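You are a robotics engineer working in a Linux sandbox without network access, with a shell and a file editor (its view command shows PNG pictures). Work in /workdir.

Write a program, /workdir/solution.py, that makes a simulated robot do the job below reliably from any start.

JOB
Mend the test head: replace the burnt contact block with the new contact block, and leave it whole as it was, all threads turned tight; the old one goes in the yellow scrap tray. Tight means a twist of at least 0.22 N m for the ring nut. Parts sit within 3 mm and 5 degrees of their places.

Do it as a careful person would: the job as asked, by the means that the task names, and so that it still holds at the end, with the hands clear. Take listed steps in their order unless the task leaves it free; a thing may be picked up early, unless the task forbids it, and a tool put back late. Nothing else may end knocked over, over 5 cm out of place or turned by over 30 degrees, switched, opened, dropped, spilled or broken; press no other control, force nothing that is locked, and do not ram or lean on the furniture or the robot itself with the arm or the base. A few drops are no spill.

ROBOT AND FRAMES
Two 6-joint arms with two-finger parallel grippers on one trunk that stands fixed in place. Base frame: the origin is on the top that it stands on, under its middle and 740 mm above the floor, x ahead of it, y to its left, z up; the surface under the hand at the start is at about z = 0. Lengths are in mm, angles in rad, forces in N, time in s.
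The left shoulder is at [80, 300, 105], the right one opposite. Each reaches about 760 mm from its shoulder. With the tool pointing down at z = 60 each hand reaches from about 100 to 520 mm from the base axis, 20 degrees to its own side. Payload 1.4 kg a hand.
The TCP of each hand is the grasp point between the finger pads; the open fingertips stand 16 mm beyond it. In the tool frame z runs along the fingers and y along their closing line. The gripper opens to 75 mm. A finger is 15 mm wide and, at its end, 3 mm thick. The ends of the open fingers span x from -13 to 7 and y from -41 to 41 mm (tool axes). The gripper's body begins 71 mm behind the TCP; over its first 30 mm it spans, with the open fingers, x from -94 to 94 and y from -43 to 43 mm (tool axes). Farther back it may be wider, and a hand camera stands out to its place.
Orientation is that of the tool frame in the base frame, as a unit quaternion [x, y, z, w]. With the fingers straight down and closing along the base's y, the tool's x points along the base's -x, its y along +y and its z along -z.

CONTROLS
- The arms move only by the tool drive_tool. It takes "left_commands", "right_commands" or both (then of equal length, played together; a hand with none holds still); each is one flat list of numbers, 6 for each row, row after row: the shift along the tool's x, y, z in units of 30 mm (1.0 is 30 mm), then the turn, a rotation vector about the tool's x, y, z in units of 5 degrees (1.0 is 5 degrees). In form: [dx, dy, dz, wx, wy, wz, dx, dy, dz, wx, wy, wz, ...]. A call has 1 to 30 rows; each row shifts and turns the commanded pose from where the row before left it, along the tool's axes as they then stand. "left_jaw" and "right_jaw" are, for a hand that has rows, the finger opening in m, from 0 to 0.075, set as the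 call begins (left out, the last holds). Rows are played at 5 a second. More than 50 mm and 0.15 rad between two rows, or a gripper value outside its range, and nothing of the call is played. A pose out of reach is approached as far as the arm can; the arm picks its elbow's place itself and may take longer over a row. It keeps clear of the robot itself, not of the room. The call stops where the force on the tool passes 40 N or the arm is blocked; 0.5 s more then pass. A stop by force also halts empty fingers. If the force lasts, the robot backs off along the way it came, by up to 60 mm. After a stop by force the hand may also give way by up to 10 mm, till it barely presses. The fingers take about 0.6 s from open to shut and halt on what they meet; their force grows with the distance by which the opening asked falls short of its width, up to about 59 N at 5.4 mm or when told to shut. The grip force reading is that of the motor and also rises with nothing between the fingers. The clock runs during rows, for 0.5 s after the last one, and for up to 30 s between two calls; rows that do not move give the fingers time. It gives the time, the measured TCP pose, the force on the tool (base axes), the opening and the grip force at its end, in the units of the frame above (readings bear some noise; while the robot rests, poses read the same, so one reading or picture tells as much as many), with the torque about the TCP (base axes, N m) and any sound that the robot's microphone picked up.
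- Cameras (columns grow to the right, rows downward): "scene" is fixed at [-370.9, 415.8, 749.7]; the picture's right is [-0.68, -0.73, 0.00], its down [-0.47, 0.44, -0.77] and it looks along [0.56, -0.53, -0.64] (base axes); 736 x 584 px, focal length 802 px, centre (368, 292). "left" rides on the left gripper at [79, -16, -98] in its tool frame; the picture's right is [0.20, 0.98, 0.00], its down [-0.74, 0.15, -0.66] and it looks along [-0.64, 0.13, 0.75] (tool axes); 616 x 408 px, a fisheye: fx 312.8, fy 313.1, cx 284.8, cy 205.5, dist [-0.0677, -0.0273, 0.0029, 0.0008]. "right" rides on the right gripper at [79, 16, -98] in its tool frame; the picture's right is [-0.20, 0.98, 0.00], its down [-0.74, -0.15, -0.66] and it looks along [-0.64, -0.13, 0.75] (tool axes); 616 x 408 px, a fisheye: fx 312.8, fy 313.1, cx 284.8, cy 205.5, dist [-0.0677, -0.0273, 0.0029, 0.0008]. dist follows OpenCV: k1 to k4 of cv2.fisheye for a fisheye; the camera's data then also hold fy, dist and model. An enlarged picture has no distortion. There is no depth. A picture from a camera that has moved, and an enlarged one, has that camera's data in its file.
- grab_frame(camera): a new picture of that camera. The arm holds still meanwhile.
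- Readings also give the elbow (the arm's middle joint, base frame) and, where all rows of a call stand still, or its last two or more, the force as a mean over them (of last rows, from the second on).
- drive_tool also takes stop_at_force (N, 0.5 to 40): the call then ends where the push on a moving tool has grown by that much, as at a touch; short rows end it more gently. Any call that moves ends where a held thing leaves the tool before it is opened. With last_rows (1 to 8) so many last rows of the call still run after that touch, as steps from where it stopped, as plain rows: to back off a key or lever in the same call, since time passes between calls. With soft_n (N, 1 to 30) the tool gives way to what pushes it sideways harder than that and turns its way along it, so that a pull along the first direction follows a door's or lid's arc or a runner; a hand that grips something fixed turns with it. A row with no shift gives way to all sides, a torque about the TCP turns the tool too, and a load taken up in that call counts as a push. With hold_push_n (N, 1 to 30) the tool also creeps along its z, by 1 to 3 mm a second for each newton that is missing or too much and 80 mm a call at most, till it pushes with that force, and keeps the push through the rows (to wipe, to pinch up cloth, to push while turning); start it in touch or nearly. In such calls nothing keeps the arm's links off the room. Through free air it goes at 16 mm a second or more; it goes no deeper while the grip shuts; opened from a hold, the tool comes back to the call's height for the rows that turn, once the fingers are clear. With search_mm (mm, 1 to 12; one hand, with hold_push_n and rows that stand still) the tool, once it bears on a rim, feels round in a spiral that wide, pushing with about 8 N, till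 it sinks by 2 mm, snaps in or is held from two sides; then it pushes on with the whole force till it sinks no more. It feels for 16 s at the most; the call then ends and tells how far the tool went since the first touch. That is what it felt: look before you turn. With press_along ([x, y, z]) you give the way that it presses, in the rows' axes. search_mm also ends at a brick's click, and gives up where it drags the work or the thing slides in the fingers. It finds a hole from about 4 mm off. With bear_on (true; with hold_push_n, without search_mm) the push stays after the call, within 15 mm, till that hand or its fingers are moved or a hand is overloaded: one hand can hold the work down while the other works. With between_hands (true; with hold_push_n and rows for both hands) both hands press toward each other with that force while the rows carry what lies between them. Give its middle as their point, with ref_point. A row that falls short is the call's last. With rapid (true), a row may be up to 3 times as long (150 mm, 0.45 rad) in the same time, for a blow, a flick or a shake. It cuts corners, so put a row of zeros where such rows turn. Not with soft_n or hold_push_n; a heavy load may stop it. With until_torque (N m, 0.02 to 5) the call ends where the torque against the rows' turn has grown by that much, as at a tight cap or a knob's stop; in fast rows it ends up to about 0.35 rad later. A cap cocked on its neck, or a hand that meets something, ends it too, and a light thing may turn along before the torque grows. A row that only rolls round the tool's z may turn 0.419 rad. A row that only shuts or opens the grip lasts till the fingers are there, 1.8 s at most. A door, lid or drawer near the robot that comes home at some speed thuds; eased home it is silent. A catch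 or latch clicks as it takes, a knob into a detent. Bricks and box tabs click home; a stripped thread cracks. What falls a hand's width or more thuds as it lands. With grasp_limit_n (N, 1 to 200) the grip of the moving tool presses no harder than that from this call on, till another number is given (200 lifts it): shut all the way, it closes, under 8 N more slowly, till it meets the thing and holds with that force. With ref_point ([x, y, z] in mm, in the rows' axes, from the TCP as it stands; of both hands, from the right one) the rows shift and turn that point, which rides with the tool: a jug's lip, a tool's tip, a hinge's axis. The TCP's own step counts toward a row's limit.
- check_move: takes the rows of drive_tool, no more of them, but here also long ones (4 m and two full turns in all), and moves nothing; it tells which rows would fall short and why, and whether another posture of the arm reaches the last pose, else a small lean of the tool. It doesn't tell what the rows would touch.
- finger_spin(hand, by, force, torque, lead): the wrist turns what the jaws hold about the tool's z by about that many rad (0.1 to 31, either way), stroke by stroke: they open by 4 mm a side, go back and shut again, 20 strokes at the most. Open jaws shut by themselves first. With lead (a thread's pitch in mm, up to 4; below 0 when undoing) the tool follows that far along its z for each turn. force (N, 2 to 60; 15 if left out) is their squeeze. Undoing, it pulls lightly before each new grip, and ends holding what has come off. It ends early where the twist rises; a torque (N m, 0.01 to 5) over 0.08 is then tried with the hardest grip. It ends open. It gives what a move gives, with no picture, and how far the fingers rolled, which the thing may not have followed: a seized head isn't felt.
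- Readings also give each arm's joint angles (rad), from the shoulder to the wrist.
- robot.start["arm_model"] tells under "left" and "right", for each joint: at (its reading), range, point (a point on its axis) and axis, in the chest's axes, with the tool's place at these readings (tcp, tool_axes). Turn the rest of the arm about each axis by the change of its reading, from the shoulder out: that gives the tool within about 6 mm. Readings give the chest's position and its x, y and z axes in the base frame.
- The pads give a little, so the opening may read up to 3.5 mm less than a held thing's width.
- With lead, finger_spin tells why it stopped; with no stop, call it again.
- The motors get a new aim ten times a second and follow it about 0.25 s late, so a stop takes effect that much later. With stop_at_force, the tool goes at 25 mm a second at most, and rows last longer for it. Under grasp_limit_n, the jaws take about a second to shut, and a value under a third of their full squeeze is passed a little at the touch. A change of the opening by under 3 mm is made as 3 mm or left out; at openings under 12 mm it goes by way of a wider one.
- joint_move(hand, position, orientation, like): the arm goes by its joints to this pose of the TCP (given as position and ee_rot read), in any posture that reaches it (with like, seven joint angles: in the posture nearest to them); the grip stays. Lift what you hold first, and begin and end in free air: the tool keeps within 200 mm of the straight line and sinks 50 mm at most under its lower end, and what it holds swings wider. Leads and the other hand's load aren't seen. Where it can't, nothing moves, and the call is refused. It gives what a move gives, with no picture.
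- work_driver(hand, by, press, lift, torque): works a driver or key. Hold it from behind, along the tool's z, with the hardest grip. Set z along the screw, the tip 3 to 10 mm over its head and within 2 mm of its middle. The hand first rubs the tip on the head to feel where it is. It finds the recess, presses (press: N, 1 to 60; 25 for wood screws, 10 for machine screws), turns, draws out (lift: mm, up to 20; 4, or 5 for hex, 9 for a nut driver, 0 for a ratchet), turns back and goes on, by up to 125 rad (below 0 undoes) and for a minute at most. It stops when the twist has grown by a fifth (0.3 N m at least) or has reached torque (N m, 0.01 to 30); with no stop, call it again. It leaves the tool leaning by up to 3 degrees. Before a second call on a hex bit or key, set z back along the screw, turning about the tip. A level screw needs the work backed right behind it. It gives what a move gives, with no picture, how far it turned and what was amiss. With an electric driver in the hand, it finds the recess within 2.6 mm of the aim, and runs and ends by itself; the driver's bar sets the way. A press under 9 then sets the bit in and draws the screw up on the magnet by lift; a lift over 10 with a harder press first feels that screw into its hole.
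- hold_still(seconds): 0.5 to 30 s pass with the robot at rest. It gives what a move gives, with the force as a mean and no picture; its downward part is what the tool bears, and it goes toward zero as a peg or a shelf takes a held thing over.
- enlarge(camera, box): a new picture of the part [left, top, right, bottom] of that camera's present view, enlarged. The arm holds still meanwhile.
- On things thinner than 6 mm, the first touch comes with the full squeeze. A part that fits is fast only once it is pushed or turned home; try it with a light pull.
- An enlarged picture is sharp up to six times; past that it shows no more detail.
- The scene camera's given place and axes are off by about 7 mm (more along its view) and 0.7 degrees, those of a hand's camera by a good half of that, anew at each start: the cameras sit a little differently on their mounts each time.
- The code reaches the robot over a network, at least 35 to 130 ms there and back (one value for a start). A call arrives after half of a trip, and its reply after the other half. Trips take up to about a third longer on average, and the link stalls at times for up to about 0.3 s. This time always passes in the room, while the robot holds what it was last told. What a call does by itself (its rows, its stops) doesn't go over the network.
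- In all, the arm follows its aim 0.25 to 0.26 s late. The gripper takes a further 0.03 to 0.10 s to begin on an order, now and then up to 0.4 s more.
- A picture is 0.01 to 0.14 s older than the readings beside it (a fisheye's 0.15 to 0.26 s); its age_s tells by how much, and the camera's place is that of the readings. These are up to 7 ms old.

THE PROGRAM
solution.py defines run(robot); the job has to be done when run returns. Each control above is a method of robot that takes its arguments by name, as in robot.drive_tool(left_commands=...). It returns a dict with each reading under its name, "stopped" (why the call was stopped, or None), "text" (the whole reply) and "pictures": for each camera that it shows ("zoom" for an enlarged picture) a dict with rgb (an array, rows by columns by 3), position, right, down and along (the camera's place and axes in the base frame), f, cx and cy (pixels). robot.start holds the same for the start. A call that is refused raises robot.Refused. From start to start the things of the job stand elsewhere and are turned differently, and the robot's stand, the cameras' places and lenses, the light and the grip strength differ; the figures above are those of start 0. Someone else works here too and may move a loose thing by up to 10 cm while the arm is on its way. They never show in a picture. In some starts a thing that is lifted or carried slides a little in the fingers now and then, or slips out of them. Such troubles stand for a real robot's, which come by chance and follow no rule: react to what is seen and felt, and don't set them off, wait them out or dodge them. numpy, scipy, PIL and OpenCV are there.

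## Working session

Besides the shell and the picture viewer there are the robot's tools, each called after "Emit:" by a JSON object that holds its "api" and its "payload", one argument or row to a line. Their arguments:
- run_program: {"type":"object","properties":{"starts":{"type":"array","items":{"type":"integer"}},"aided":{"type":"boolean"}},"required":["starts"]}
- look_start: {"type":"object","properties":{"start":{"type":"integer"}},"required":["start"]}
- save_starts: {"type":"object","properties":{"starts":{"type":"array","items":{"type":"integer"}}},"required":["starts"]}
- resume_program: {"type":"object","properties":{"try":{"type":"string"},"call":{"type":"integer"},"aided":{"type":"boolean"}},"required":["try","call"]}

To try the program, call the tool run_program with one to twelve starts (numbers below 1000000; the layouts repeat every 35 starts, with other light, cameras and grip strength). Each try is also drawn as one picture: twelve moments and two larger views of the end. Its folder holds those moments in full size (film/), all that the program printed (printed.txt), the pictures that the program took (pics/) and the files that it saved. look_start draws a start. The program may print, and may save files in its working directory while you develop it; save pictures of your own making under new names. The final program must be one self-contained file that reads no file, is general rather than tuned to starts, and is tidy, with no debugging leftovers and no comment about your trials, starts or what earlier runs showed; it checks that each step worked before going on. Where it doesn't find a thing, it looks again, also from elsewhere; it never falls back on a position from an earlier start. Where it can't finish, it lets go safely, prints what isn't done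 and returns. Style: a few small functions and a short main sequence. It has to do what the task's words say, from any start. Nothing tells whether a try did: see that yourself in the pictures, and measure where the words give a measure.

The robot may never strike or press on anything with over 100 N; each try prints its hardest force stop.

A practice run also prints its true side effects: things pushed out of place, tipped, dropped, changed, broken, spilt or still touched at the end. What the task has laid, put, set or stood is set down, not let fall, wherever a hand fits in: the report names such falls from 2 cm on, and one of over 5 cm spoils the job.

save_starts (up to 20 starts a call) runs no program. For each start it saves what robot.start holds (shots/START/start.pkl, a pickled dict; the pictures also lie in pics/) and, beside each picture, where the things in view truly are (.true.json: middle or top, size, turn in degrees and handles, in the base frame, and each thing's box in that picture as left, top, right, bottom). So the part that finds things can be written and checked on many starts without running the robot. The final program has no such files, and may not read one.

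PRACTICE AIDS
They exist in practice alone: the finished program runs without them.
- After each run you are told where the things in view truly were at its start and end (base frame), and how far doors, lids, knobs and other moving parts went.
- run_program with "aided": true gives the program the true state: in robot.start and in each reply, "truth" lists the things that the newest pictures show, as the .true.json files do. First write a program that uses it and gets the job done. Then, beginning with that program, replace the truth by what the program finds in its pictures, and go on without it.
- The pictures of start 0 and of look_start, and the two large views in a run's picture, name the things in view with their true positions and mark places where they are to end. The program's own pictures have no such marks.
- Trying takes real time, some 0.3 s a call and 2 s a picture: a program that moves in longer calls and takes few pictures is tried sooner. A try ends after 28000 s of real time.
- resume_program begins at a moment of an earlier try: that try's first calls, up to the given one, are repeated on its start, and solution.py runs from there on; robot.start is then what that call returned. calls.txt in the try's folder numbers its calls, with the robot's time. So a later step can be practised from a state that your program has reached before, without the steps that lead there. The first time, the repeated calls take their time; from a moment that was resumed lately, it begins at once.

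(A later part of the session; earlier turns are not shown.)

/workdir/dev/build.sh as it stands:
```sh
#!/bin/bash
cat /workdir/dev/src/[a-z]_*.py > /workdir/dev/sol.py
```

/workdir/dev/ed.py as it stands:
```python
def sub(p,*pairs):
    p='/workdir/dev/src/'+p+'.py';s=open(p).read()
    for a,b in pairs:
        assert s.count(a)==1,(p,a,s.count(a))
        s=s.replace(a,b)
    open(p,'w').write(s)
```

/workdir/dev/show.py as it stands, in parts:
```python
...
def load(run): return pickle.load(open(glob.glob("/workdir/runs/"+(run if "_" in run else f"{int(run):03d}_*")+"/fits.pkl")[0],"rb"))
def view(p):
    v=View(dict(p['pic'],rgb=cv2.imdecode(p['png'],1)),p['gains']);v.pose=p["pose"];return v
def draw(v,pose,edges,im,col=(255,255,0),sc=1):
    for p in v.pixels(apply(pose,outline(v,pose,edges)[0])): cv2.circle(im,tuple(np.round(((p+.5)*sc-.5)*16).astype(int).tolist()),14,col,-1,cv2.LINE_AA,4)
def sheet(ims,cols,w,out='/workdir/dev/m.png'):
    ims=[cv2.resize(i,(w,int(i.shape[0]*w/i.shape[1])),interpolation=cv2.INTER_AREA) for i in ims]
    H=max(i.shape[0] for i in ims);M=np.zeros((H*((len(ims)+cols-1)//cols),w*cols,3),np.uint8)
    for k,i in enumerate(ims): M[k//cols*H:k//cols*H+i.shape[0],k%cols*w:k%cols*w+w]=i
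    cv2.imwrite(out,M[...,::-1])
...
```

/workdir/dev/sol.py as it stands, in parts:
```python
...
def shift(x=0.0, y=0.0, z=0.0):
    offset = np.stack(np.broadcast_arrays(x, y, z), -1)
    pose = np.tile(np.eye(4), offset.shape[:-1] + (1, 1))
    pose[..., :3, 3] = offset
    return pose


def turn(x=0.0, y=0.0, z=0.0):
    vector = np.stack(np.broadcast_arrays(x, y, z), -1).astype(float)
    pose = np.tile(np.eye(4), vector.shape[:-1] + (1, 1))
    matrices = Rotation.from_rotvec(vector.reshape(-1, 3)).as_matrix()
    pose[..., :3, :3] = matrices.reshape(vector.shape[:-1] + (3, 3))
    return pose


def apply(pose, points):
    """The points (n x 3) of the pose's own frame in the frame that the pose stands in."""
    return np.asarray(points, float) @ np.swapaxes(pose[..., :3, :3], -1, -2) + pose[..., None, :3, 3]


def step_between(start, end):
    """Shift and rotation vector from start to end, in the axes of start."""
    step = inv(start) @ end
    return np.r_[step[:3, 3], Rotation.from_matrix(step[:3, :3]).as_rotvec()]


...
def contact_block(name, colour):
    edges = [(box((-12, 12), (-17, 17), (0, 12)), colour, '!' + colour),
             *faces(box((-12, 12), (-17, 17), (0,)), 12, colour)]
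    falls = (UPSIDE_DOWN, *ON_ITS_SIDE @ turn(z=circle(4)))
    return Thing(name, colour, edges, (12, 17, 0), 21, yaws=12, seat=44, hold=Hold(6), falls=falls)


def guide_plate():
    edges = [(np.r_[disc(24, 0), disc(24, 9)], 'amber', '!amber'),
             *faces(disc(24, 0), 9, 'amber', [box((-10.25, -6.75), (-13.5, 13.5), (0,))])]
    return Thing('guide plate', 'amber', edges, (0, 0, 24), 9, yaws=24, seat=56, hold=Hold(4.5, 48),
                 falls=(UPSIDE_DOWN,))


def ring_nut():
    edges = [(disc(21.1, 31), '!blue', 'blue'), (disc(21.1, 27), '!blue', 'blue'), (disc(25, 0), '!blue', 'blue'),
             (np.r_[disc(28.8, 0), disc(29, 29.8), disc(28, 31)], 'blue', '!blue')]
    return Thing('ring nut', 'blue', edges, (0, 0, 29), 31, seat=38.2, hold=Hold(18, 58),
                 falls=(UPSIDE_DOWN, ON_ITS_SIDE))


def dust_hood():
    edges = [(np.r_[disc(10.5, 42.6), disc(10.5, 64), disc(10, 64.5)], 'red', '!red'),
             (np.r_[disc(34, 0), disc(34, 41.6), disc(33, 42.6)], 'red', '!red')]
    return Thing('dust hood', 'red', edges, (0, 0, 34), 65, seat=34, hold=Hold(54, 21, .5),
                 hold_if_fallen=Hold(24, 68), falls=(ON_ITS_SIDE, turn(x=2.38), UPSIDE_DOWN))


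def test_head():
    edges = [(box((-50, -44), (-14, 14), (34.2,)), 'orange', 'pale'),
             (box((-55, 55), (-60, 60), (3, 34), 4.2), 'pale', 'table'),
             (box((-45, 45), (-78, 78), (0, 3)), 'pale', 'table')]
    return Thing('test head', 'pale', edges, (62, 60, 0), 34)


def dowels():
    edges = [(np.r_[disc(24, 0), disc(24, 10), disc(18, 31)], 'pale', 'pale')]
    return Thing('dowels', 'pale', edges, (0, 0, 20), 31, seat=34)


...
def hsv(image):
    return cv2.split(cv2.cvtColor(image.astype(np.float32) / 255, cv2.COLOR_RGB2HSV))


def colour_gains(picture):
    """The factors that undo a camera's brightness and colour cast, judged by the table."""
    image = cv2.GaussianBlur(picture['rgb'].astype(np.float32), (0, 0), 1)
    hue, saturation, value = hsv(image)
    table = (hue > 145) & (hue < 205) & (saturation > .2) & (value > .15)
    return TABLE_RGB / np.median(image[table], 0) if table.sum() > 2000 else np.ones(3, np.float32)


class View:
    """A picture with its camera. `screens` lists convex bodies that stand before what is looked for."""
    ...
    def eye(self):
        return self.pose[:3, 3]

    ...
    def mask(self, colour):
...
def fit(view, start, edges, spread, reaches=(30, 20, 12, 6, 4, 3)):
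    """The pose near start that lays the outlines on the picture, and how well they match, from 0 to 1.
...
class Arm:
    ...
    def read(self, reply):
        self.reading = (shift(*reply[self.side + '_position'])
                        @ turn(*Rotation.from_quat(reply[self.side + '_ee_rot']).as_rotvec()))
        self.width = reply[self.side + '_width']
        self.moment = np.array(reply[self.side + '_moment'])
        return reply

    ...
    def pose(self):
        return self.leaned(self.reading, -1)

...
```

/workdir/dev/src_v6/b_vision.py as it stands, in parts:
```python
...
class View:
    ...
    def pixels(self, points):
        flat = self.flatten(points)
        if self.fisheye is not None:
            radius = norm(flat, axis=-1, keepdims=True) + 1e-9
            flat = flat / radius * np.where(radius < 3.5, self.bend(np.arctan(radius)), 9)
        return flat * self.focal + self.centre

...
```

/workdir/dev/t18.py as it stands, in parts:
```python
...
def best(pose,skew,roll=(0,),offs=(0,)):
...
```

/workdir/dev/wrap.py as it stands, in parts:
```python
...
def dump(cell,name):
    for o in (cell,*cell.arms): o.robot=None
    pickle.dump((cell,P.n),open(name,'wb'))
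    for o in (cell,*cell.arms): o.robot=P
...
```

Emit:
{"api": "run_program", "payload": {
  "starts": [71,72,73,74,75,76,77,78,79,80,82,83]
}}

```text
start 71: the program ran to its end; ended at 475 s after 342 calls; force stops 0; side effects: none; picture: runs/042_start71/film.png
truly, at the start (base frame, mm): new contact block middle [22.0, 117.0, 10.0], turned -91.0 degrees; dust hood middle [175.0, 50.0, 66.0], turned -90.0 degrees; nest plate middle [455.0, -390.0, 9.0], turned -95.0 degrees; antistatic pad middle [155.0, 270.0, 4.0], turned -90.0 degrees; leaflet middle [471.0, -22.0, 133.0], turned -79.0 degrees; yellow scrap tray middle [106.0, -156.0, 11.0], turned -104.0 degrees
truly, at the end (base frame, mm): dust hood middle [176.0, 51.0, 66.0], turned -90.0 degrees; ring nut middle [175.0, 50.0, 53.0], turned 168.0 degrees; burnt contact block middle [104.0, -157.0, 14.0], turned -71.0 degrees; yellow scrap tray top [106.0, -156.0, 4.0], turned -104.0 degrees; antistatic pad middle [155.0, 270.0, 4.0], turned -90.0 degrees; nest plate middle [455.0, -390.0, 9.0], turned -95.0 degrees; yellow scrap tray middle [106.0, -156.0, 11.0], turned -104.0 degrees
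The test head is mended.

start 72: the program ran to its end; ended at 535 s after 367 calls; force stops 0; side effects: none; picture: runs/042_start72/film.png
truly, at the start (base frame, mm): new contact block middle [255.0, 145.0, 18.0], turned -82.0 degrees; dust hood middle [175.0, 0.0, 66.0], turned -90.0 degrees; yellow scrap tray top [206.0, -208.0, 4.0], turned -64.0 degrees; antistatic pad middle [240.0, 176.0, 4.0], turned -116.0 degrees; nest plate middle [455.0, -440.0, 9.0], turned -95.0 degrees; yellow scrap tray middle [206.0, -208.0, 11.0], turned -64.0 degrees; leaflet middle [495.0, 28.0, 133.0], turned -77.0 degrees
truly, at the end (base frame, mm): new contact block middle [175.0, 0.0, 54.0], turned -90.0 degrees; guide plate middle [175.0, 0.0, 62.0], turned -90.0 degrees; dust hood middle [173.0, -1.0, 66.0], turned -90.0 degrees; ring nut middle [175.0, 0.0, 53.0], turned -37.0 degrees; burnt contact block middle [204.0, -210.0, 14.0], turned -94.0 degrees; yellow scrap tray top [206.0, -208.0, 4.0], turned -64.0 degrees; nest plate middle [455.0, -440.0, 9.0], turned -95.0 degrees; yellow scrap tray middle [206.0, -208.0, 11.0], turned -64.0 degrees; antistatic pad middle [239.0, 176.0, 4.0], turned -116.0 degrees
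The test head is mended.

start 73: the program ran to its end; ended at 489 s after 360 calls; force stops 0; side effects: none; picture: runs/042_start73/film.png
truly, at the start (base frame, mm): new contact block middle [186.0, -59.0, 10.0], turned 54.0 degrees; dust hood middle [175.0, 100.0, 66.0], turned -90.0 degrees; yellow scrap tray top [225.0, -195.0, 4.0], turned -68.0 degrees; nest plate middle [455.0, -340.0, 9.0], turned -95.0 degrees; antistatic pad middle [155.0, 320.0, 4.0], turned -90.0 degrees; yellow scrap tray middle [225.0, -195.0, 11.0], turned -68.0 degrees; leaflet middle [415.0, 82.0, 133.0], turned -93.0 degrees
truly, at the end (base frame, mm): dust hood middle [176.0, 102.0, 66.0], turned -90.0 degrees; ring nut middle [175.0, 100.0, 53.0], turned 48.0 degrees; burnt contact block middle [227.0, -199.0, 14.0], turned 111.0 degrees; yellow scrap tray top [225.0, -195.0, 4.0], turned -68.0 degrees; antistatic pad middle [155.0, 320.0, 4.0], turned -90.0 degrees; nest plate middle [455.0, -340.0, 9.0], turned -95.0 degrees; yellow scrap tray middle [225.0, -195.0, 11.0], turned -68.0 degrees; leaflet middle [415.0, 82.0, 133.0], turned -93.0 degrees
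The test head is mended.

start 74: the program ran to its end; ended at 467 s after 352 calls; force stops 0; side effects: none; picture: runs/042_start74/film.png
truly, at the start (base frame, mm): new contact block middle [58.0, 115.0, 10.0], turned -30.0 degrees; dust hood middle [175.0, 200.0, 66.0], turned -90.0 degrees; yellow scrap tray top [218.0, -66.0, 4.0], turned -69.0 degrees; nest plate middle [455.0, -240.0, 9.0], turned -95.0 degrees; leaflet middle [430.0, 196.0, 133.0], turned -87.0 degrees; antistatic pad middle [155.0, 420.0, 4.0], turned -90.0 degrees; yellow scrap tray middle [218.0, -66.0, 11.0], turned -69.0 degrees
truly, at the end (base frame, mm): dust hood middle [174.0, 202.0, 66.0], turned -90.0 degrees; ring nut middle [175.0, 200.0, 53.0], turned -118.0 degrees; burnt contact block middle [214.0, -68.0, 14.0], turned -69.0 degrees; yellow scrap tray top [218.0, -66.0, 4.0], turned -69.0 degrees; antistatic pad middle [155.0, 420.0, 4.0], turned -90.0 degrees; leaflet middle [430.0, 196.0, 133.0], turned -87.0 degrees; nest plate middle [455.0, -240.0, 9.0], turned -95.0 degrees; yellow scrap tray middle [218.0, -66.0, 11.0], turned -69.0 degrees
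The test head is mended.

start 75: the program ran to its end; ended at 534 s after 397 calls; force stops 0; side effects: none; picture: runs/042_start75/film.png
truly, at the start (base frame, mm): new contact block middle [263.0, 201.0, 10.0], turned -27.0 degrees; dust hood middle [175.0, 100.0, 66.0], turned -90.0 degrees; yellow scrap tray top [195.0, -159.0, 4.0], turned -52.0 degrees; nest plate middle [455.0, -340.0, 9.0], turned -95.0 degrees; leaflet middle [472.0, 56.0, 133.0], turned -105.0 degrees; antistatic pad middle [155.0, 320.0, 4.0], turned -90.0 degrees; yellow scrap tray middle [195.0, -159.0, 11.0], turned -52.0 degrees
truly, at the end (base frame, mm): dust hood middle [176.0, 100.0, 66.0], turned -90.0 degrees; ring nut middle [175.0, 100.0, 53.0], turned 30.0 degrees; burnt contact block middle [195.0, -163.0, 14.0], turned -171.0 degrees; yellow scrap tray top [195.0, -159.0, 4.0], turned -52.0 degrees; antistatic pad middle [155.0, 320.0, 4.0], turned -90.0 degrees; nest plate middle [455.0, -340.0, 9.0], turned -95.0 degrees; yellow scrap tray middle [195.0, -159.0, 11.0], turned -52.0 degrees; leaflet middle [472.0, 56.0, 133.0], turned -105.0 degrees
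The test head is mended.

start 76: the program ran to its end; ended at 477 s after 340 calls; force stops 0; side effects: none; picture: runs/042_start76/film.png
truly, at the start (base frame, mm): new contact block middle [229.0, 99.0, 10.0], turned 91.0 degrees; dust hood middle [175.0, -50.0, 66.0], turned -90.0 degrees; yellow scrap tray top [341.0, -276.0, 4.0], turned -87.0 degrees; yellow scrap tray middle [341.0, -276.0, 11.0], turned -87.0 degrees; nest plate middle [455.0, -490.0, 9.0], turned -95.0 degrees; antistatic pad middle [155.0, 170.0, 4.0], turned -90.0 degrees; leaflet middle [411.0, 48.0, 133.0], turned -105.0 degrees
truly, at the end (base frame, mm): new contact block middle [175.0, -50.0, 54.0], turned -90.0 degrees; guide plate middle [175.0, -50.0, 62.0], turned -90.0 degrees; dust hood middle [176.0, -52.0, 66.0], turned -90.0 degrees; burnt contact block middle [338.0, -274.0, 14.0], turned -118.0 degrees; yellow scrap tray top [341.0, -276.0, 4.0], turned -87.0 degrees; yellow scrap tray middle [341.0, -276.0, 11.0], turned -87.0 degrees; nest plate middle [455.0, -490.0, 9.0], turned -95.0 degrees; antistatic pad middle [155.0, 170.0, 4.0], turned -90.0 degrees; leaflet middle [411.0, 48.0, 133.0], turned -105.0 degrees
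The test head is mended.

start 77: the program ran to its end; ended at 687 s after 521 calls; force stops 0; side effects: none; picture: runs/042_start77/film.png
truly, at the start (base frame, mm): new contact block middle [333.0, 256.0, 10.0], turned 166.0 degrees; dust hood middle [175.0, 100.0, 66.0], turned -90.0 degrees; yellow scrap tray top [181.0, -167.0, 4.0], turned -107.0 degrees; nest plate middle [455.0, -340.0, 9.0], turned -95.0 degrees; leaflet middle [499.0, 51.0, 133.0], turned -98.0 degrees; antistatic pad middle [155.0, 320.0, 4.0], turned -90.0 degrees; yellow scrap tray middle [181.0, -167.0, 11.0], turned -107.0 degrees
truly, at the end (base frame, mm): dust hood middle [176.0, 101.0, 66.0], turned -90.0 degrees; burnt contact block middle [180.0, -169.0, 14.0], turned 105.0 degrees; yellow scrap tray top [181.0, -167.0, 4.0], turned -107.0 degrees; antistatic pad middle [155.0, 320.0, 4.0], turned -90.0 degrees; nest plate middle [455.0, -340.0, 9.0], turned -95.0 degrees; yellow scrap tray middle [181.0, -167.0, 11.0], turned -107.0 degrees; leaflet middle [499.0, 51.0, 133.0], turned -98.0 degrees
Trying again: something is in the way of the ring nut.
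Trying again: the ring nut has left the fingers.
Trying again: the fingers did not close on the burnt contact block.
The test head is mended.

start 78: the program ran to its end; ended at 558 s after 407 calls; force stops 0; side effects: none; picture: runs/042_start78/film.png
truly, at the start (base frame, mm): new contact block middle [179.0, -82.0, 10.0], turned -50.0 degrees; dust hood middle [175.0, -200.0, 66.0], turned -90.0 degrees; leaflet middle [487.0, -282.0, 133.0], turned -98.0 degrees; antistatic pad middle [155.0, 20.0, 4.0], turned -90.0 degrees; yellow scrap tray middle [141.0, -484.0, 11.0], turned -122.0 degrees; nest plate middle [455.0, -640.0, 9.0], turned -95.0 degrees
truly, at the end (base frame, mm): dust hood middle [174.0, -201.0, 66.0], turned 42.0 degrees; burnt contact block middle [141.0, -485.0, 14.0], turned -89.0 degrees; yellow scrap tray top [141.0, -484.0, 4.0], turned -122.0 degrees; yellow scrap tray middle [141.0, -484.0, 11.0], turned -122.0 degrees; leaflet middle [487.0, -282.0, 133.0], turned -98.0 degrees; nest plate middle [455.0, -640.0, 9.0], turned -95.0 degrees; antistatic pad middle [155.0, 20.0, 4.0], turned -90.0 degrees
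Trying again: the dust hood has left the fingers.
The test head is mended.

start 79: the program ran to its end; ended at 514 s after 359 calls; force stops 0; side effects: none; picture: runs/042_start79/film.png
truly, at the start (base frame, mm): new contact block middle [239.0, 312.0, 10.0], turned -120.0 degrees; dust hood middle [175.0, 100.0, 66.0], turned -90.0 degrees; yellow scrap tray top [151.0, -96.0, 4.0], turned -92.0 degrees; nest plate middle [455.0, -340.0, 9.0], turned -95.0 degrees; antistatic pad middle [155.0, 320.0, 4.0], turned -90.0 degrees; leaflet middle [440.0, 98.0, 133.0], turned -94.0 degrees; yellow scrap tray middle [151.0, -96.0, 11.0], turned -92.0 degrees
truly, at the end (base frame, mm): dust hood middle [174.0, 102.0, 66.0], turned -82.0 degrees; ring nut middle [175.0, 100.0, 53.0], turned -35.0 degrees; burnt contact block middle [159.0, -97.0, 14.0], turned 27.0 degrees; yellow scrap tray top [151.0, -96.0, 4.0], turned -92.0 degrees; antistatic pad middle [155.0, 320.0, 4.0], turned -90.0 degrees; nest plate middle [455.0, -340.0, 9.0], turned -95.0 degrees; yellow scrap tray middle [151.0, -96.0, 11.0], turned -92.0 degrees; leaflet middle [440.0, 98.0, 133.0], turned -94.0 degrees
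Trying again: the dust hood has left the fingers.
The test head is mended.

start 80: the program ran to its end; ended at 841 s after 747 calls; force stops 0; side effects: none; picture: runs/042_start80/film.png
truly, at the start (base frame, mm): new contact block middle [310.0, 104.0, 10.0], turned 108.0 degrees; dust hood middle [175.0, 100.0, 66.0], turned -90.0 degrees; yellow scrap tray top [157.0, -92.0, 4.0], turned -104.0 degrees; nest plate middle [455.0, -340.0, 9.0], turned -95.0 degrees; antistatic pad middle [155.0, 320.0, 4.0], turned -90.0 degrees; leaflet middle [500.0, 23.0, 133.0], turned -105.0 degrees; yellow scrap tray middle [157.0, -92.0, 11.0], turned -104.0 degrees
truly, at the end (base frame, mm): new contact block middle [175.0, 100.0, 54.0], turned -90.0 degrees; guide plate middle [175.0, 100.0, 62.0], turned -90.0 degrees; dust hood middle [318.0, 238.0, 32.0], turned -3.0 degrees; ring nut middle [318.0, 375.0, 16.0], turned 154.0 degrees; burnt contact block middle [156.0, -89.0, 14.0], turned 18.0 degrees; yellow scrap tray top [157.0, -92.0, 4.0], turned -104.0 degrees; antistatic pad middle [155.0, 320.0, 4.0], turned -90.0 degrees; nest plate middle [455.0, -340.0, 9.0], turned -95.0 degrees; yellow scrap tray middle [157.0, -92.0, 11.0], turned -104.0 degrees
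Trying again: the new contact block has left the fingers.
Trying again: the guide plate does not sit as it should.
Trying again: the guide plate does not sit as it should.
Trying again: the guide plate does not sit as it should.
Trying again: the guide plate does not sit as it should.
Trying again: the guide plate does not sit as it should.
Trying again: the guide plate does not sit as it should.
Trying again: the guide plate does not sit as it should.
Trying again: the guide plate does not sit as it should.
Trying again: the guide plate does not sit as it should.
Trying again: the guide plate does not sit as it should.
Trying again: the guide plate does not sit as it should.
Trying again: the guide plate does not sit as it should.
Trying again: the guide plate does not sit as it should.
Trying again: the guide plate does not sit as it should.
Stopped: the guide plate could not be brought to its place. Not done: put on the guide plate, put on the ring nut, put on the dust hood.

start 82: the program ran to its end; ended at 590 s after 461 calls; force stops 0; side effects: none; picture: runs/042_start82/film.png
truly, at the start (base frame, mm): new contact block middle [103.0, 509.0, 10.0], turned -152.0 degrees; dust hood middle [175.0, 200.0, 66.0], turned -90.0 degrees; yellow scrap tray top [254.0, -67.0, 4.0], turned -108.0 degrees; nest plate middle [455.0, -240.0, 9.0], turned -95.0 degrees; leaflet middle [449.0, 292.0, 133.0], turned -74.0 degrees; antistatic pad middle [155.0, 420.0, 4.0], turned -90.0 degrees; yellow scrap tray middle [254.0, -67.0, 11.0], turned -108.0 degrees
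truly, at the end (base frame, mm): dust hood middle [175.0, 201.0, 66.0], turned -91.0 degrees; ring nut middle [175.0, 200.0, 53.0], turned -97.0 degrees; burnt contact block middle [259.0, -70.0, 14.0], turned -133.0 degrees; yellow scrap tray top [254.0, -67.0, 4.0], turned -108.0 degrees; antistatic pad middle [149.0, 423.0, 4.0], turned -92.0 degrees; leaflet middle [449.0, 292.0, 133.0], turned -74.0 degrees; nest plate middle [455.0, -240.0, 9.0], turned -95.0 degrees; yellow scrap tray middle [254.0, -67.0, 11.0], turned -108.0 degrees
Trying again: the burnt contact block has left the fingers.
Trying again: the fingers did not get down beside the guide plate.
The test head is mended.

start 83: the program ran to its end; ended at 504 s after 364 calls; force stops 0; side effects: none; picture: runs/042_start83/film.png
truly, at the start (base frame, mm): new contact block middle [292.0, 0.0, 10.0], turned 90.0 degrees; dust hood middle [175.0, 0.0, 66.0], turned -90.0 degrees; yellow scrap tray top [253.0, -268.0, 4.0], turned -90.0 degrees; yellow scrap tray middle [253.0, -268.0, 11.0], turned -90.0 degrees; nest plate middle [455.0, -440.0, 9.0], turned -95.0 degrees; antistatic pad middle [155.0, 220.0, 4.0], turned -90.0 degrees; leaflet middle [460.0, -2.0, 133.0], turned -87.0 degrees
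truly, at the end (base frame, mm): new contact block middle [175.0, 1.0, 54.0], turned -91.0 degrees; guide plate middle [175.0, 0.0, 62.0], turned -90.0 degrees; dust hood middle [175.0, 1.0, 66.0], turned -89.0 degrees; ring nut middle [175.0, 0.0, 53.0], turned -153.0 degrees; burnt contact block middle [254.0, -273.0, 14.0], turned -31.0 degrees; yellow scrap tray top [253.0, -268.0, 4.0], turned -90.0 degrees; yellow scrap tray middle [253.0, -268.0, 11.0], turned -90.0 degrees; nest plate middle [455.0, -440.0, 9.0], turned -95.0 degrees; antistatic pad middle [155.0, 220.0, 4.0], turned -90.0 degrees
The test head is mended.
```

```bash
cd /workdir/dev; ls ../runs/042_start80/pics | grep png | sed -n '25,48p' | tr '\n' ' '; ls ../runs/042_start80/pics | grep -c png; cat ../runs/042_start80/pics/$(ls ../runs/042_start80/pics | grep zoom.json | head -1) | head -c 600; cat mont.py
```

```text
258_left.png 265_left.png 274_left.png 282_left.png 289_left.png 304_left.png 307_zoom.png 310_zoom.png 313_zoom.png 318_zoom.png 324_left.png 331_left.png 345_left.png 348_zoom.png 351_zoom.png 356_zoom.png 359_left.png 366_left.png 377_left.png 381_zoom.png 384_zoom.png 387_zoom.png 391_zoom.png 394_left.png 124
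{"position": [197.1, 376.4, 231.5], "right": [-0.7137, 0.7005, 0.005], "down": [0.5291, 0.5344, 0.6591], "along": [0.459, 0.473, -0.7521], "f": 677.3, "cx": 307.2, "cy": 237.5, "age_s": 0.195}import sys,glob
import numpy as np
from PIL import Image, ImageDraw
def mont(files,out,cols=3,w=None):
    ims=[Image.open(f).convert('RGB') for f in files]
    W=w or max(i.width for i in ims)
    ims=[i.resize((W,int(i.height*W/i.width)),Image.LANCZOS) if w else i for i in ims]
    H=max(i.height for i in ims)
    rows=(len(ims)+cols-1)//cols
    M=Image.new('RGB',(W*cols,H*rows))
    for k,(i,f) in enumerate(zip(ims,files)):
        ImageDraw.Draw(i).text((3,3),f.split('/')[-1],fill=(255,255,0))
        M.paste(i,((k%cols)*W,(k//cols)*H))
    M.save(out)
if __name__=='__main__':
    out,cols,w=sys.argv[1],int(sys.argv[2]),int(sys.argv[3])
    mont(sys.argv[4:],out,cols,w or None)
```

```bash
cd /workdir/dev; P=../runs/042_start80/pics; python3 mont.py m.png 3 460 $P/313_zoom.png $P/318_zoom.png $P/324_left.png $P/356_zoom.png $P/359_left.png $P/391_zoom.png; python3 - <<'F'
from sol import *
from PIL import Image
P='../runs/042_start80/pics/'
import glob
print(sorted(glob.glob(P+'000*png')))
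s=np.array(Image.open(P+'000_left.png').convert('RGB'));g=colour_gains({'rgb':s});print(g)
for n in ('318_zoom','356_zoom','324_left'):
    im=cv2.GaussianBlur(np.array(Image.open(P+n+'.png').convert('RGB')).astype(np.float32),(0,0),.8)*g
    h,sa,v=hsv(im);m=(h>25)&(h<60)&(sa>.45)&(v>.3)
    print(n,m.sum(),np.percentile(h[m],[5,25,50,75,95]).round(1),np.percentile(sa[m],[5,50,95]).round(2),np.percentile(v[m],[5,50,95]).round(2))
F
```

```text
['../runs/042_start80/pics/000_left.png', '../runs/042_start80/pics/000_right.png', '../runs/042_start80/pics/000_scene.png']
[0.7684684  0.79716486 0.8302316 ]
318_zoom 2564 [26.1 26.2 26.3 26.5 27.1] [0.54 0.62 0.64] [0.73 0.77 0.77]
356_zoom 21130 [36.9 39.2 40.1 41.2 51.7] [0.53 0.73 0.76] [0.4  0.65 0.72]
324_left 4040 [37.6 38.4 39.  39.4 41.3] [0.55 0.7  0.74] [0.45 0.65 0.69]
```

View /workdir/dev/m.png

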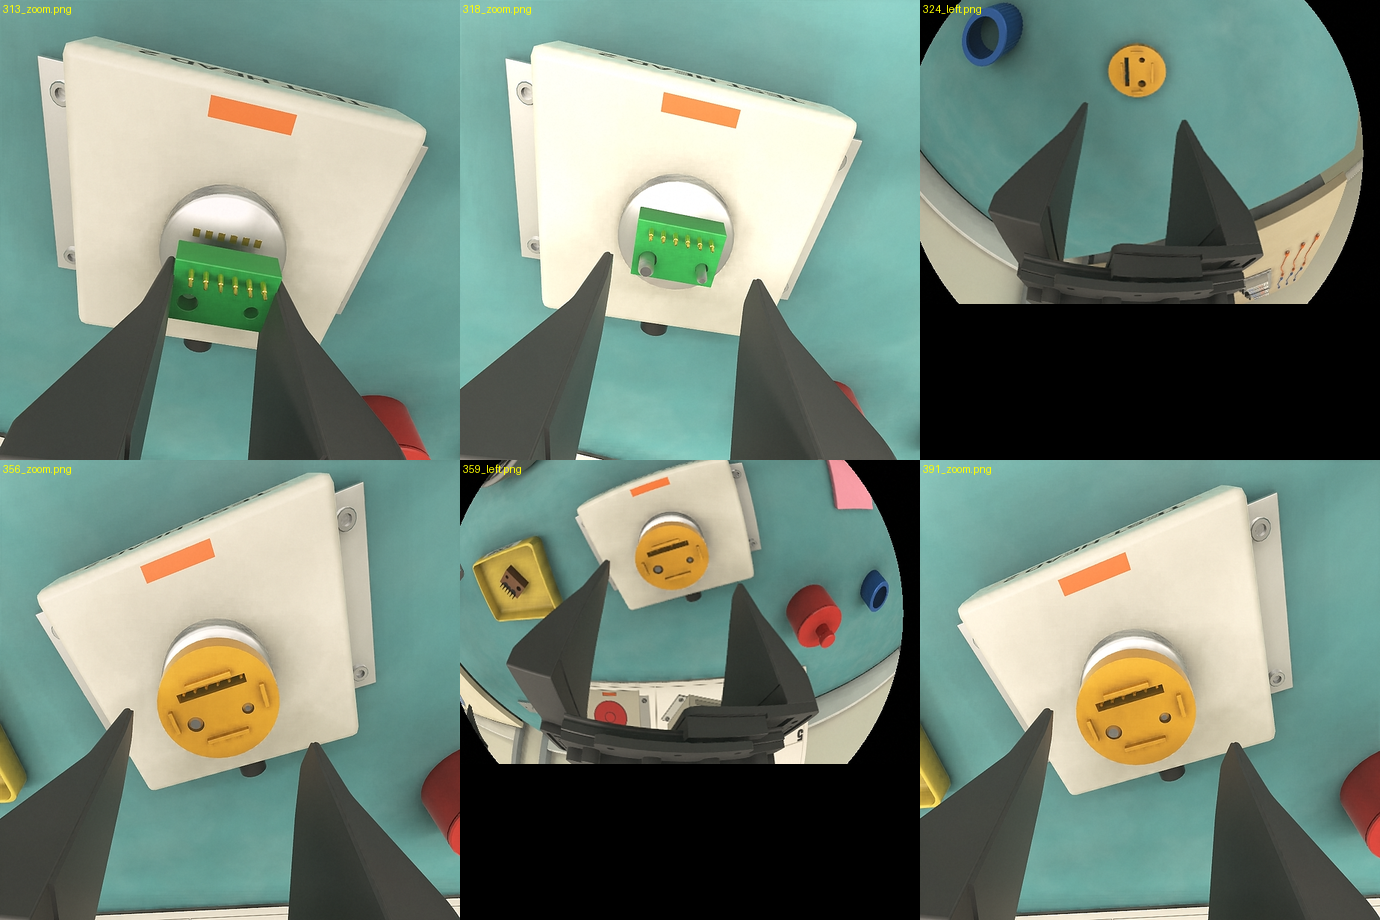

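```bash
cd /workdir/dev; cat > t32.py <<'F'
from show import *
import json,os
from PIL import Image
np.set_printoptions(precision=2,suppress=True)
def pic(path):
    d=json.load(open(path+'.json'));d['rgb']=np.array(Image.open(path+'.png').convert('RGB'));return d
def seat(run,name,side,part,xy,width=64):
    P=f'../runs/{run}/pics/';g=colour_gains(pic(P+'000_'+side));v=View(pic(P+name),g)
    h=test_head();pose=shift(*xy);covers=[p.body*(1.1,1.1,1)+(0,0,p.seat) for p in (dowels(),part)]
    for reaches in ((60,45,35,25),(45,35,25),(20,12,6,4,3)):
        v.screens=[apply(pose,c) for c in covers];pose,m=fit(v,pose,h.edges,(20,20,15,.08,.08,.08),reaches)
    v.screens=[];s=pose@shift(z=part.seat);edges=[e for e in part.edges if e[1]!='hole']
    seen,match=fit(v,s,edges,(3,3,6,.05,.05,1e-4 if part.width else .05))
    print(name,f'head {m:.2f} match {match:.2f}',step_between(s,seen))
    im=np.clip(v.image*1.15,0,255).astype(np.uint8);draw(v,seen,edges,im);draw(v,s,edges,im,(0,0,255));draw(v,pose,h.edges,im,(255,0,0))
    return im,(np.dstack([v.mask(part.colour)]*3)*255).astype(np.uint8)
if __name__=='__main__':
    ims=[]
    for n in ('356_zoom','391_zoom'): ims+=seat('042_start80',n,'left',guide_plate(),(175,100))
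    sheet(ims[:2],2,600)
F
python3 t32.py
```

```text
356_zoom head 0.88 match 0.74 [ 2.79 -0.71 -1.97  0.03  0.12  0.  ]
391_zoom head 0.87 match 0.67 [ 2.81 -0.62 -2.22  0.05  0.1  -0.  ]
```

View /workdir/dev/m.png

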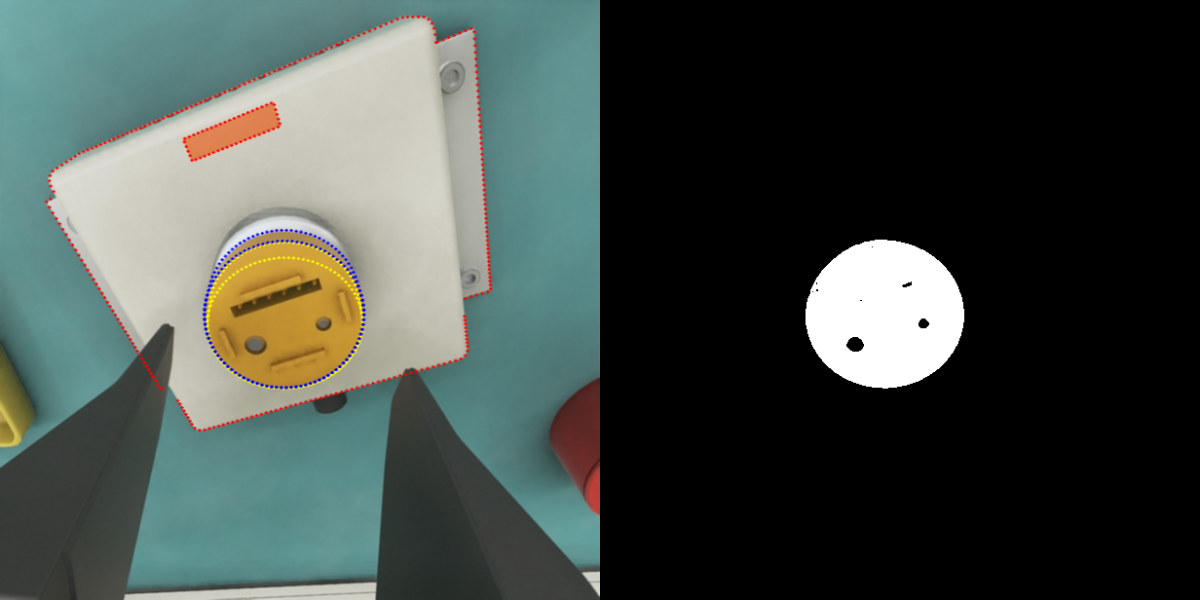

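```bash
cd /workdir/dev; cat > t33.py <<'F'
from t32 import *
P='../runs/042_start80/pics/';g=colour_gains(pic(P+'000_left'));v=View(pic(P+'356_zoom'),g)
for r in range(228,256,3): print(r,[round(float(c[r,291]),2) for c in v.hsv],pic(P+'356_zoom')['rgb'][r,291])
# all stored seat checks
import re
rows={}
for d in sorted(glob.glob('../runs/0[34][0-9]_*')):
    if not os.path.exists(d+'/fits.pkl') or d<'../runs/032': continue
    log=open(d+'/log.txt').read();ids=re.findall(r'seat ok (.*?) \[.*#(\d+)',log)
    if not ids: continue
    PICS,FITS=load(os.path.basename(d))
    for name,i in ids:
        f=[f for f in FITS if f['id']==int(i)][-1];rows.setdefault(name,[]).append((os.path.basename(d),PICS[int(i)],f))
print({k:len(x) for k,x in rows.items()})
pickle.dump(rows,open('/tmp/seats.pkl','wb'))
F
python3 t33.py
```

```text
228 [215.86, 0.02, 0.78] [254 247 240]
231 [214.85, 0.02, 0.78] [254 247 240]
234 [171.55, 0.01, 0.73] [242 235 226]
237 [36.93, 0.22, 0.66] [229 205 171]
240 [36.47, 0.53, 0.59] [196 149  83]
243 [36.69, 0.54, 0.6] [200 152  85]
246 [36.72, 0.55, 0.6] [199 151  84]
249 [40.18, 0.65, 0.68] [233 177  78]
252 [41.93, 0.71, 0.72] [236 179  63]
255 [42.19, 0.71, 0.72] [238 181  63]
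{'new contact block': 51, 'guide plate': 49, 'ring nut': 49, 'dust hood': 46}
```

```bash
cd /workdir/dev; grep -A4 "^COLOURS" src_v4/b_vision.py; cat > t34.py <<'F'
from t32 import *
S={}
for d in sorted(glob.glob('../runs/0[34][0-9]_*')):
    if not os.path.exists(d+'/fits.pkl') or d<'../runs/032': continue
    PICS,FITS=load(os.path.basename(d));best={}
    for f in FITS:
        c=f['edges'][0][1]
        if c in('amber','yellow','green','brown','red','!blue') and f['match']>.85 and f['match']>best.get((c,f['id']),{'match':0})['match']: best[c,f['id']]=f
    per={}
    for (c,i),f in best.items():
        if len(per.setdefault(c,[]))>=5: continue
        v=view(PICS[i]);m=np.zeros(v.image.shape[:2],np.uint8)
        e=f['edges'][-1] if c in('red','!blue') else f['edges'][0]
        cv2.fillConvexPoly(m,cv2.convexHull(v.pixels(apply(f['pose'],e[0])).astype(np.int32)),1)
        for s in f['screens']: cv2.fillConvexPoly(m,cv2.convexHull(np.clip(v.pixels(s),-2000,2000).astype(np.int32)),0)
        m=cv2.erode(m,np.ones((5,5)))>0
        if m.sum()<150: continue
        h,s,val=(x[m] for x in v.hsv);h=(h+20)%360-20;k=s>.3
        if k.sum()<100: continue
        per[c].append(np.r_[np.percentile(h[k],[10,50,90]),np.percentile(s[k],[10,50]),np.percentile(val[k],[10,50,90])])
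    for c,x in per.items(): S.setdefault(c,[]).extend(x)
for c,x in S.items():
    x=np.array(x);print(c,len(x),'h10 h50 h90 s10 s50 v10 v50 v90')
    for q in (0,2,50,98,100): print('  ',q,np.percentile(x,q,axis=0))
F
python3 t34.py
```

```text
COLOURS = {                     # ranges of hue (degrees), saturation and value once the table looks like TABLE_RGB
    'table': (160, 198, .22, .6, .12, 1), 'pale': (0, 360, 0, .24, .27, 1), 'dark': (0, 360, 0, .3, 0, .29),
    'red': (-15, 12, .4, 1, .1, 1), 'orange': (10, 32, .5, 1, .4, 1), 'brown': (8, 40, .3, .68, .1, .55),
    'amber': (28, 48, .55, 1, .18, 1), 'yellow': (44, 62, .5, 1, .18, 1), 'green': (105, 152, .45, 1, .1, 1),
    'blue': (200, 245, .3, 1, .1, 1)}
red 277 h10 h50 h90 s10 s50 v10 v50 v90
   0 [1.33 2.31 3.12 0.43 0.57 0.19 0.29 0.45]
   2 [1.95 2.8  3.25 0.49 0.62 0.26 0.34 0.48]
   50 [2.54 3.11 4.06 0.56 0.71 0.41 0.54 0.62]
   98 [3.07 3.87 6.82 0.65 0.74 0.53 0.66 0.76]
   100 [4.79 6.72 8.53 0.69 0.76 0.59 0.72 0.84]
!blue 214 h10 h50 h90 s10 s50 v10 v50 v90
   0 [ 38.19 207.04 214.58   0.31   0.52   0.1    0.21   0.31]
   2 [175.86 208.54 215.57   0.31   0.53   0.12   0.23   0.34]
   50 [180.25 211.95 216.41   0.34   0.61   0.18   0.33   0.45]
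   98 [214.31 216.79 218.39   0.59   0.66   0.27   0.48   0.67]
   100 [215.28 217.45 220.71   0.61   0.67   0.38   0.55   0.83]
amber 231 h10 h50 h90 s10 s50 v10 v50 v90
   0 [33.62 35.32 36.36  0.52  0.6   0.21  0.35  0.41]
   2 [34.74 36.03 36.96  0.57  0.64  0.25  0.38  0.46]
   50 [36.65 37.66 38.53  0.65  0.73  0.38  0.56  0.65]
   98 [37.84 38.64 39.97  0.7   0.76  0.53  0.73  0.8 ]
   100 [38.05 38.79 40.46  0.71  0.76  0.59  0.75  0.84]
yellow 49 h10 h50 h90 s10 s50 v10 v50 v90
   0 [34.91 45.4  45.82  0.51  0.57  0.27  0.45  0.54]
   2 [44.39 45.71 46.37  0.52  0.57  0.28  0.48  0.54]
   50 [46.12 46.81 47.62  0.58  0.6   0.41  0.57  0.68]
   98 [47.17 47.99 51.86  0.6   0.62  0.5   0.7   0.84]
   100 [47.24 48.07 55.47  0.61  0.63  0.52  0.73  0.85]
brown 147 h10 h50 h90 s10 s50 v10 v50 v90
   0 [23.16 24.86 26.44  0.33  0.37  0.13  0.18  0.19]
   2 [23.64 25.32 28.07  0.33  0.38  0.15  0.21  0.24]
   50 [25.01 26.8  30.86  0.37  0.44  0.2   0.29  0.33]
   98 [26.77 29.8  36.53  0.43  0.48  0.27  0.39  0.42]
   100 [27.76 30.57 37.31  0.46  0.49  0.29  0.42  0.47]
green 254 h10 h50 h90 s10 s50 v10 v50 v90
   0 [106.   126.68 130.02   0.36   0.42   0.13   0.2    0.31]
   2 [110.42 128.88 130.9    0.42   0.51   0.16   0.25   0.34]
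   50 [119.64 131.39 136.13   0.55   0.61   0.31   0.44   0.49]
   98 [130.72 132.86 140.46   0.61   0.65   0.42   0.57   0.62]
   100 [131.24 133.6  176.26   0.61   0.67   0.61   0.62   0.69]
```

```bash
cd /workdir/dev; cat > t35.py <<'F'
from t32 import *
H=np.zeros((13,26));brights=[]
for d in sorted(glob.glob('../runs/035_*')+glob.glob('../runs/042_*')+glob.glob('../runs/041_*')+glob.glob('../runs/039_*')):
    for side in('left','right'):
        g=colour_gains(pic(d+'/pics/000_'+side));top=0
        for p in sorted(glob.glob(d+f'/pics/*_{side}.png'))[2::2]:
            raw=np.array(Image.open(p).convert('RGB')).astype(np.float32);raw=cv2.GaussianBlur(raw,(0,0),.8)
            h,s,v=hsv(raw*g);k=cv2.erode(((h>31)&(h<62)&(s>.45)&(v>.3)).astype(np.uint8),np.ones((5,5)))>0
            if k.sum()>200:
                H+=np.histogram2d(raw[...,0][k],h[k],[np.r_[60,100,140,180,200,210,220,230,235,240,245,250,253,256],np.arange(32,59)])[0];top=max(top,np.percentile(raw[...,0][k],90))
        brights.append((int(top),os.path.basename(d),side))
print('    ',' '.join(f'{x:3d}' for x in range(32,58)))
for lo,r in zip([60,100,140,180,200,210,220,230,235,240,245,250,253],H): print(f'{lo:4d}',' '.join(f'{x:3.0f}' for x in 100*r/max(r.sum(),1)),int(r.sum()))
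print(sorted(brights)[-8:])
F
python3 t35.py
```

```text
      32  33  34  35  36  37  38  39  40  41  42  43  44  45  46  47  48  49  50  51  52  53  54  55  56  57
  60   0   0   2   4   7   8   2   1   1   0   0   0   6  22  24  12   2   1   1   1   2   2   1   1   0   0 328409
 100   0   0   1   2   4   8   6   1   0   0   0   0   1  11  28  24   7   1   1   1   1   1   1   0   0   0 1636827
 140   0   0   0   1   3   9   7   1   0   0   0   0   0   6  24  35   9   1   0   0   0   1   0   0   0   0 1785259
 180   0   0   1   1   3  10  15   1   0   0   0   0   0   2  18  33  11   3   1   0   0   1   0   0   0   0 471826
 200   0   0   0   1   2   7  22   2   0   0   0   0   0   1   9  29  21   6   1   0   0   0   0   0   0   0 147646
 210   0   0   0   1   1  10  24   7   0   0   0   0   0   1   4  20  23   7   2   0   0   0   0   0   0   0 80667
 220   0   0   0   0   1  10  23   9   0   0   0   0   0   0   3  17  27   9   1   0   0   0   0   0   0   0 42023
 230   0   0   0   0   1  10  14   7   0   0   0   0   0   0   1  20  31  14   2   0   0   0   0   0   0   0 8690
 235   0   0   0   0   0   5  17   9   1   0   0   0   0   0   0   8  47  12   2   0   0   0   0   0   0   0 5709
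 240   0   0   0   0   0   2   8  15   2   0   0   0   0   0   0   2  28  42   2   0   0   0   0   0   0   0 4671
 245   0   0   0   0   0   1  17   9   1   0   0   0   0   0   0   2  20  47   3   0   0   0   0   0   0   0 1181
 250   0   0   0   0   0   0  27  18   3   0   0   0   0   0   0   0  37  11   2   1   0   0   0   0   0   0 403
 253   0   0   0   0   0   0   1  21   4   0   0   0   0   0   0   0   4  19  25  23   4   0   0   0   0   0 1210
[(227, '039_start25', 'left'), (229, '041_start27', 'right'), (230, '042_start80', 'left'), (236, '041_start16', 'right'), (242, '041_start30', 'right'), (247, '035_start37', 'left'), (254, '039_start7', 'left'), (254, '039_start7', 'right')]
```

```bash
cd /workdir/dev; python3 - <<'F'
from ed import sub
sub('b_vision',("'amber': (28, 42.5, .55, 1, .18, 1), 'yellow': (42.5, 62, .5, 1, .18, 1)","'amber': (28, 44, .46, 1, .18, 1), 'yellow': (43, 62, .45, 1, .18, 1)"))
F
./build.sh; python3 t32.py; cat > t36.py <<'F'
from t32 import *
rows=pickle.load(open('/tmp/seats.pkl','rb'))
parts={p.name:p for p in(guide_plate(),ring_nut(),dust_hood(),contact_block('new contact block','green'))}
for name,rs in rows.items():
    part=parts[name];edges=[e for e in part.edges if e[1]!='hole'];out=[]
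    for run,p,f in rs:
        v=view(p);v.screens=f['screens'];row=[]
        for wrong in (np.eye(4),shift(z=-4),shift(z=-8),turn(x=.12)):
            s=f['start']@wrong
            seen,m=fit(v,s,edges,(3,3,6,.05,.05,1e-4 if part.width else .05));e=step_between(s,seen)
            ok=m>.35 and norm(e[:2])<4 and -4<e[2]<2 and norm(e[3:])<.08
            row.append([ok,m,norm(e[:2]),e[2],norm(e[3:])])
        out.append(row)
    out=np.array(out,float);print(name,len(out),'pass share',out[:,:,0].mean(0))
    for k,l in enumerate(('true','4 high','8 high','tilt')):
        print('  ',l,*[n+str(np.percentile(out[:,k,j],[0,10,50,90,100])) for j,n in((1,'m'),(2,'xy'),(3,'z'),(4,'rot'))])
F
python3 t36.py
```

```text
356_zoom head 0.88 match 0.91 [ 0.23  0.09  0.38 -0.    0.01 -0.  ]
391_zoom head 0.87 match 0.91 [ 0.1   0.44  0.27 -0.    0.   -0.  ]
new contact block 51 pass share [1. 0. 0. 0.]
   true m[0.83 0.89 0.93 0.95 0.97] xy[0.11 0.37 0.7  0.98 1.31] z[-1.5  -1.24 -0.77 -0.43 -0.31] rot[0.   0.01 0.02 0.03 0.03]
   4 high m[0.83 0.89 0.93 0.95 0.97] xy[0.13 0.37 0.71 0.99 1.32] z[2.47 2.77 3.21 3.54 3.65] rot[0.   0.01 0.02 0.03 0.03]
   8 high m[0.84 0.89 0.92 0.95 0.97] xy[0.16 0.38 0.73 1.   1.34] z[6.44 6.73 7.2  7.52 7.67] rot[0.   0.01 0.02 0.03 0.03]
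   tilt m[0.86 0.89 0.93 0.95 0.97] xy[0.09 0.38 0.77 1.08 1.32] z[-1.75 -1.42 -0.81 -0.58 -0.19] rot[0.08 0.09 0.1  0.13 0.13]
guide plate 49 pass share [1. 0. 0. 0.]
   true m[0.81 0.84 0.89 0.93 0.94] xy[0.2  0.27 0.52 0.89 1.2 ] z[-0.68 -0.53 -0.09  0.24  0.48] rot[0.   0.   0.   0.01 0.01]
   4 high m[0.81 0.84 0.89 0.93 0.95] xy[0.2  0.27 0.53 0.9  1.21] z[3.3  3.46 3.89 4.23 4.46] rot[0.   0.   0.   0.01 0.01]
   8 high m[0.81 0.84 0.89 0.93 0.95] xy[0.21 0.27 0.54 0.91 1.21] z[7.3  7.45 7.89 8.22 8.45] rot[0.   0.   0.   0.01 0.01]
   tilt m[0.81 0.84 0.89 0.93 0.95] xy[0.21 0.26 0.52 0.85 1.23] z[-0.61 -0.49 -0.1   0.25  0.46] rot[0.11 0.11 0.12 0.12 0.12]
ring nut 49 pass share [1. 0. 0. 0.]
   true m[0.51 0.53 0.57 0.61 0.62] xy[0.04 0.19 0.49 1.06 1.77] z[-0.74 -0.56 -0.23 -0.08  0.13] rot[0.   0.   0.01 0.01 0.03]
   4 high m[0.51 0.53 0.57 0.61 0.62] xy[0.05 0.19 0.49 1.06 1.77] z[3.25 3.44 3.77 3.91 4.12] rot[0.   0.   0.01 0.01 0.03]
   8 high m[0.51 0.53 0.57 0.61 0.62] xy[0.05 0.19 0.49 1.07 1.78] z[7.24 7.42 7.76 7.91 8.12] rot[0.   0.   0.01 0.01 0.03]
   tilt m[0.52 0.54 0.57 0.61 0.62] xy[0.05 0.18 0.49 1.07 1.77] z[-0.78 -0.54 -0.26 -0.08  0.11] rot[0.1  0.11 0.12 0.13 0.14]Traceback (most recent call last):
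  File "/workdir/dev/t36.py", line 10, in <module>
    seen,m=fit(v,s,edges,(3,3,6,.05,.05,1e-4 if part.width else .05));e=step_between(s,seen)
                                                ^^^^^^^^^^
  File "/workdir/dev/sol.py", line 200, in width
    return self.present_hold.width
           ^^^^^^^^^^^^^^^^^
  File "/workdir/dev/sol.py", line 192, in present_hold
    return self.hold_if_fallen if self.hold_if_fallen and not self.upright else self.hold
                                                              ^^^^^^^^^^^^
  File "/workdir/dev/sol.py", line 188, in upright
    return tilt_of(self.pose) < .5
           ~~~~~~~^^^^^^^^^^^
  File "/workdir/dev/sol.py", line 67, in tilt_of
    return np.arccos(np.clip(pose[..., 2, 2], -1, 1))
                             ~~~~^^^^^^^^^^^
TypeError: 'NoneType' object is not subscriptable
```

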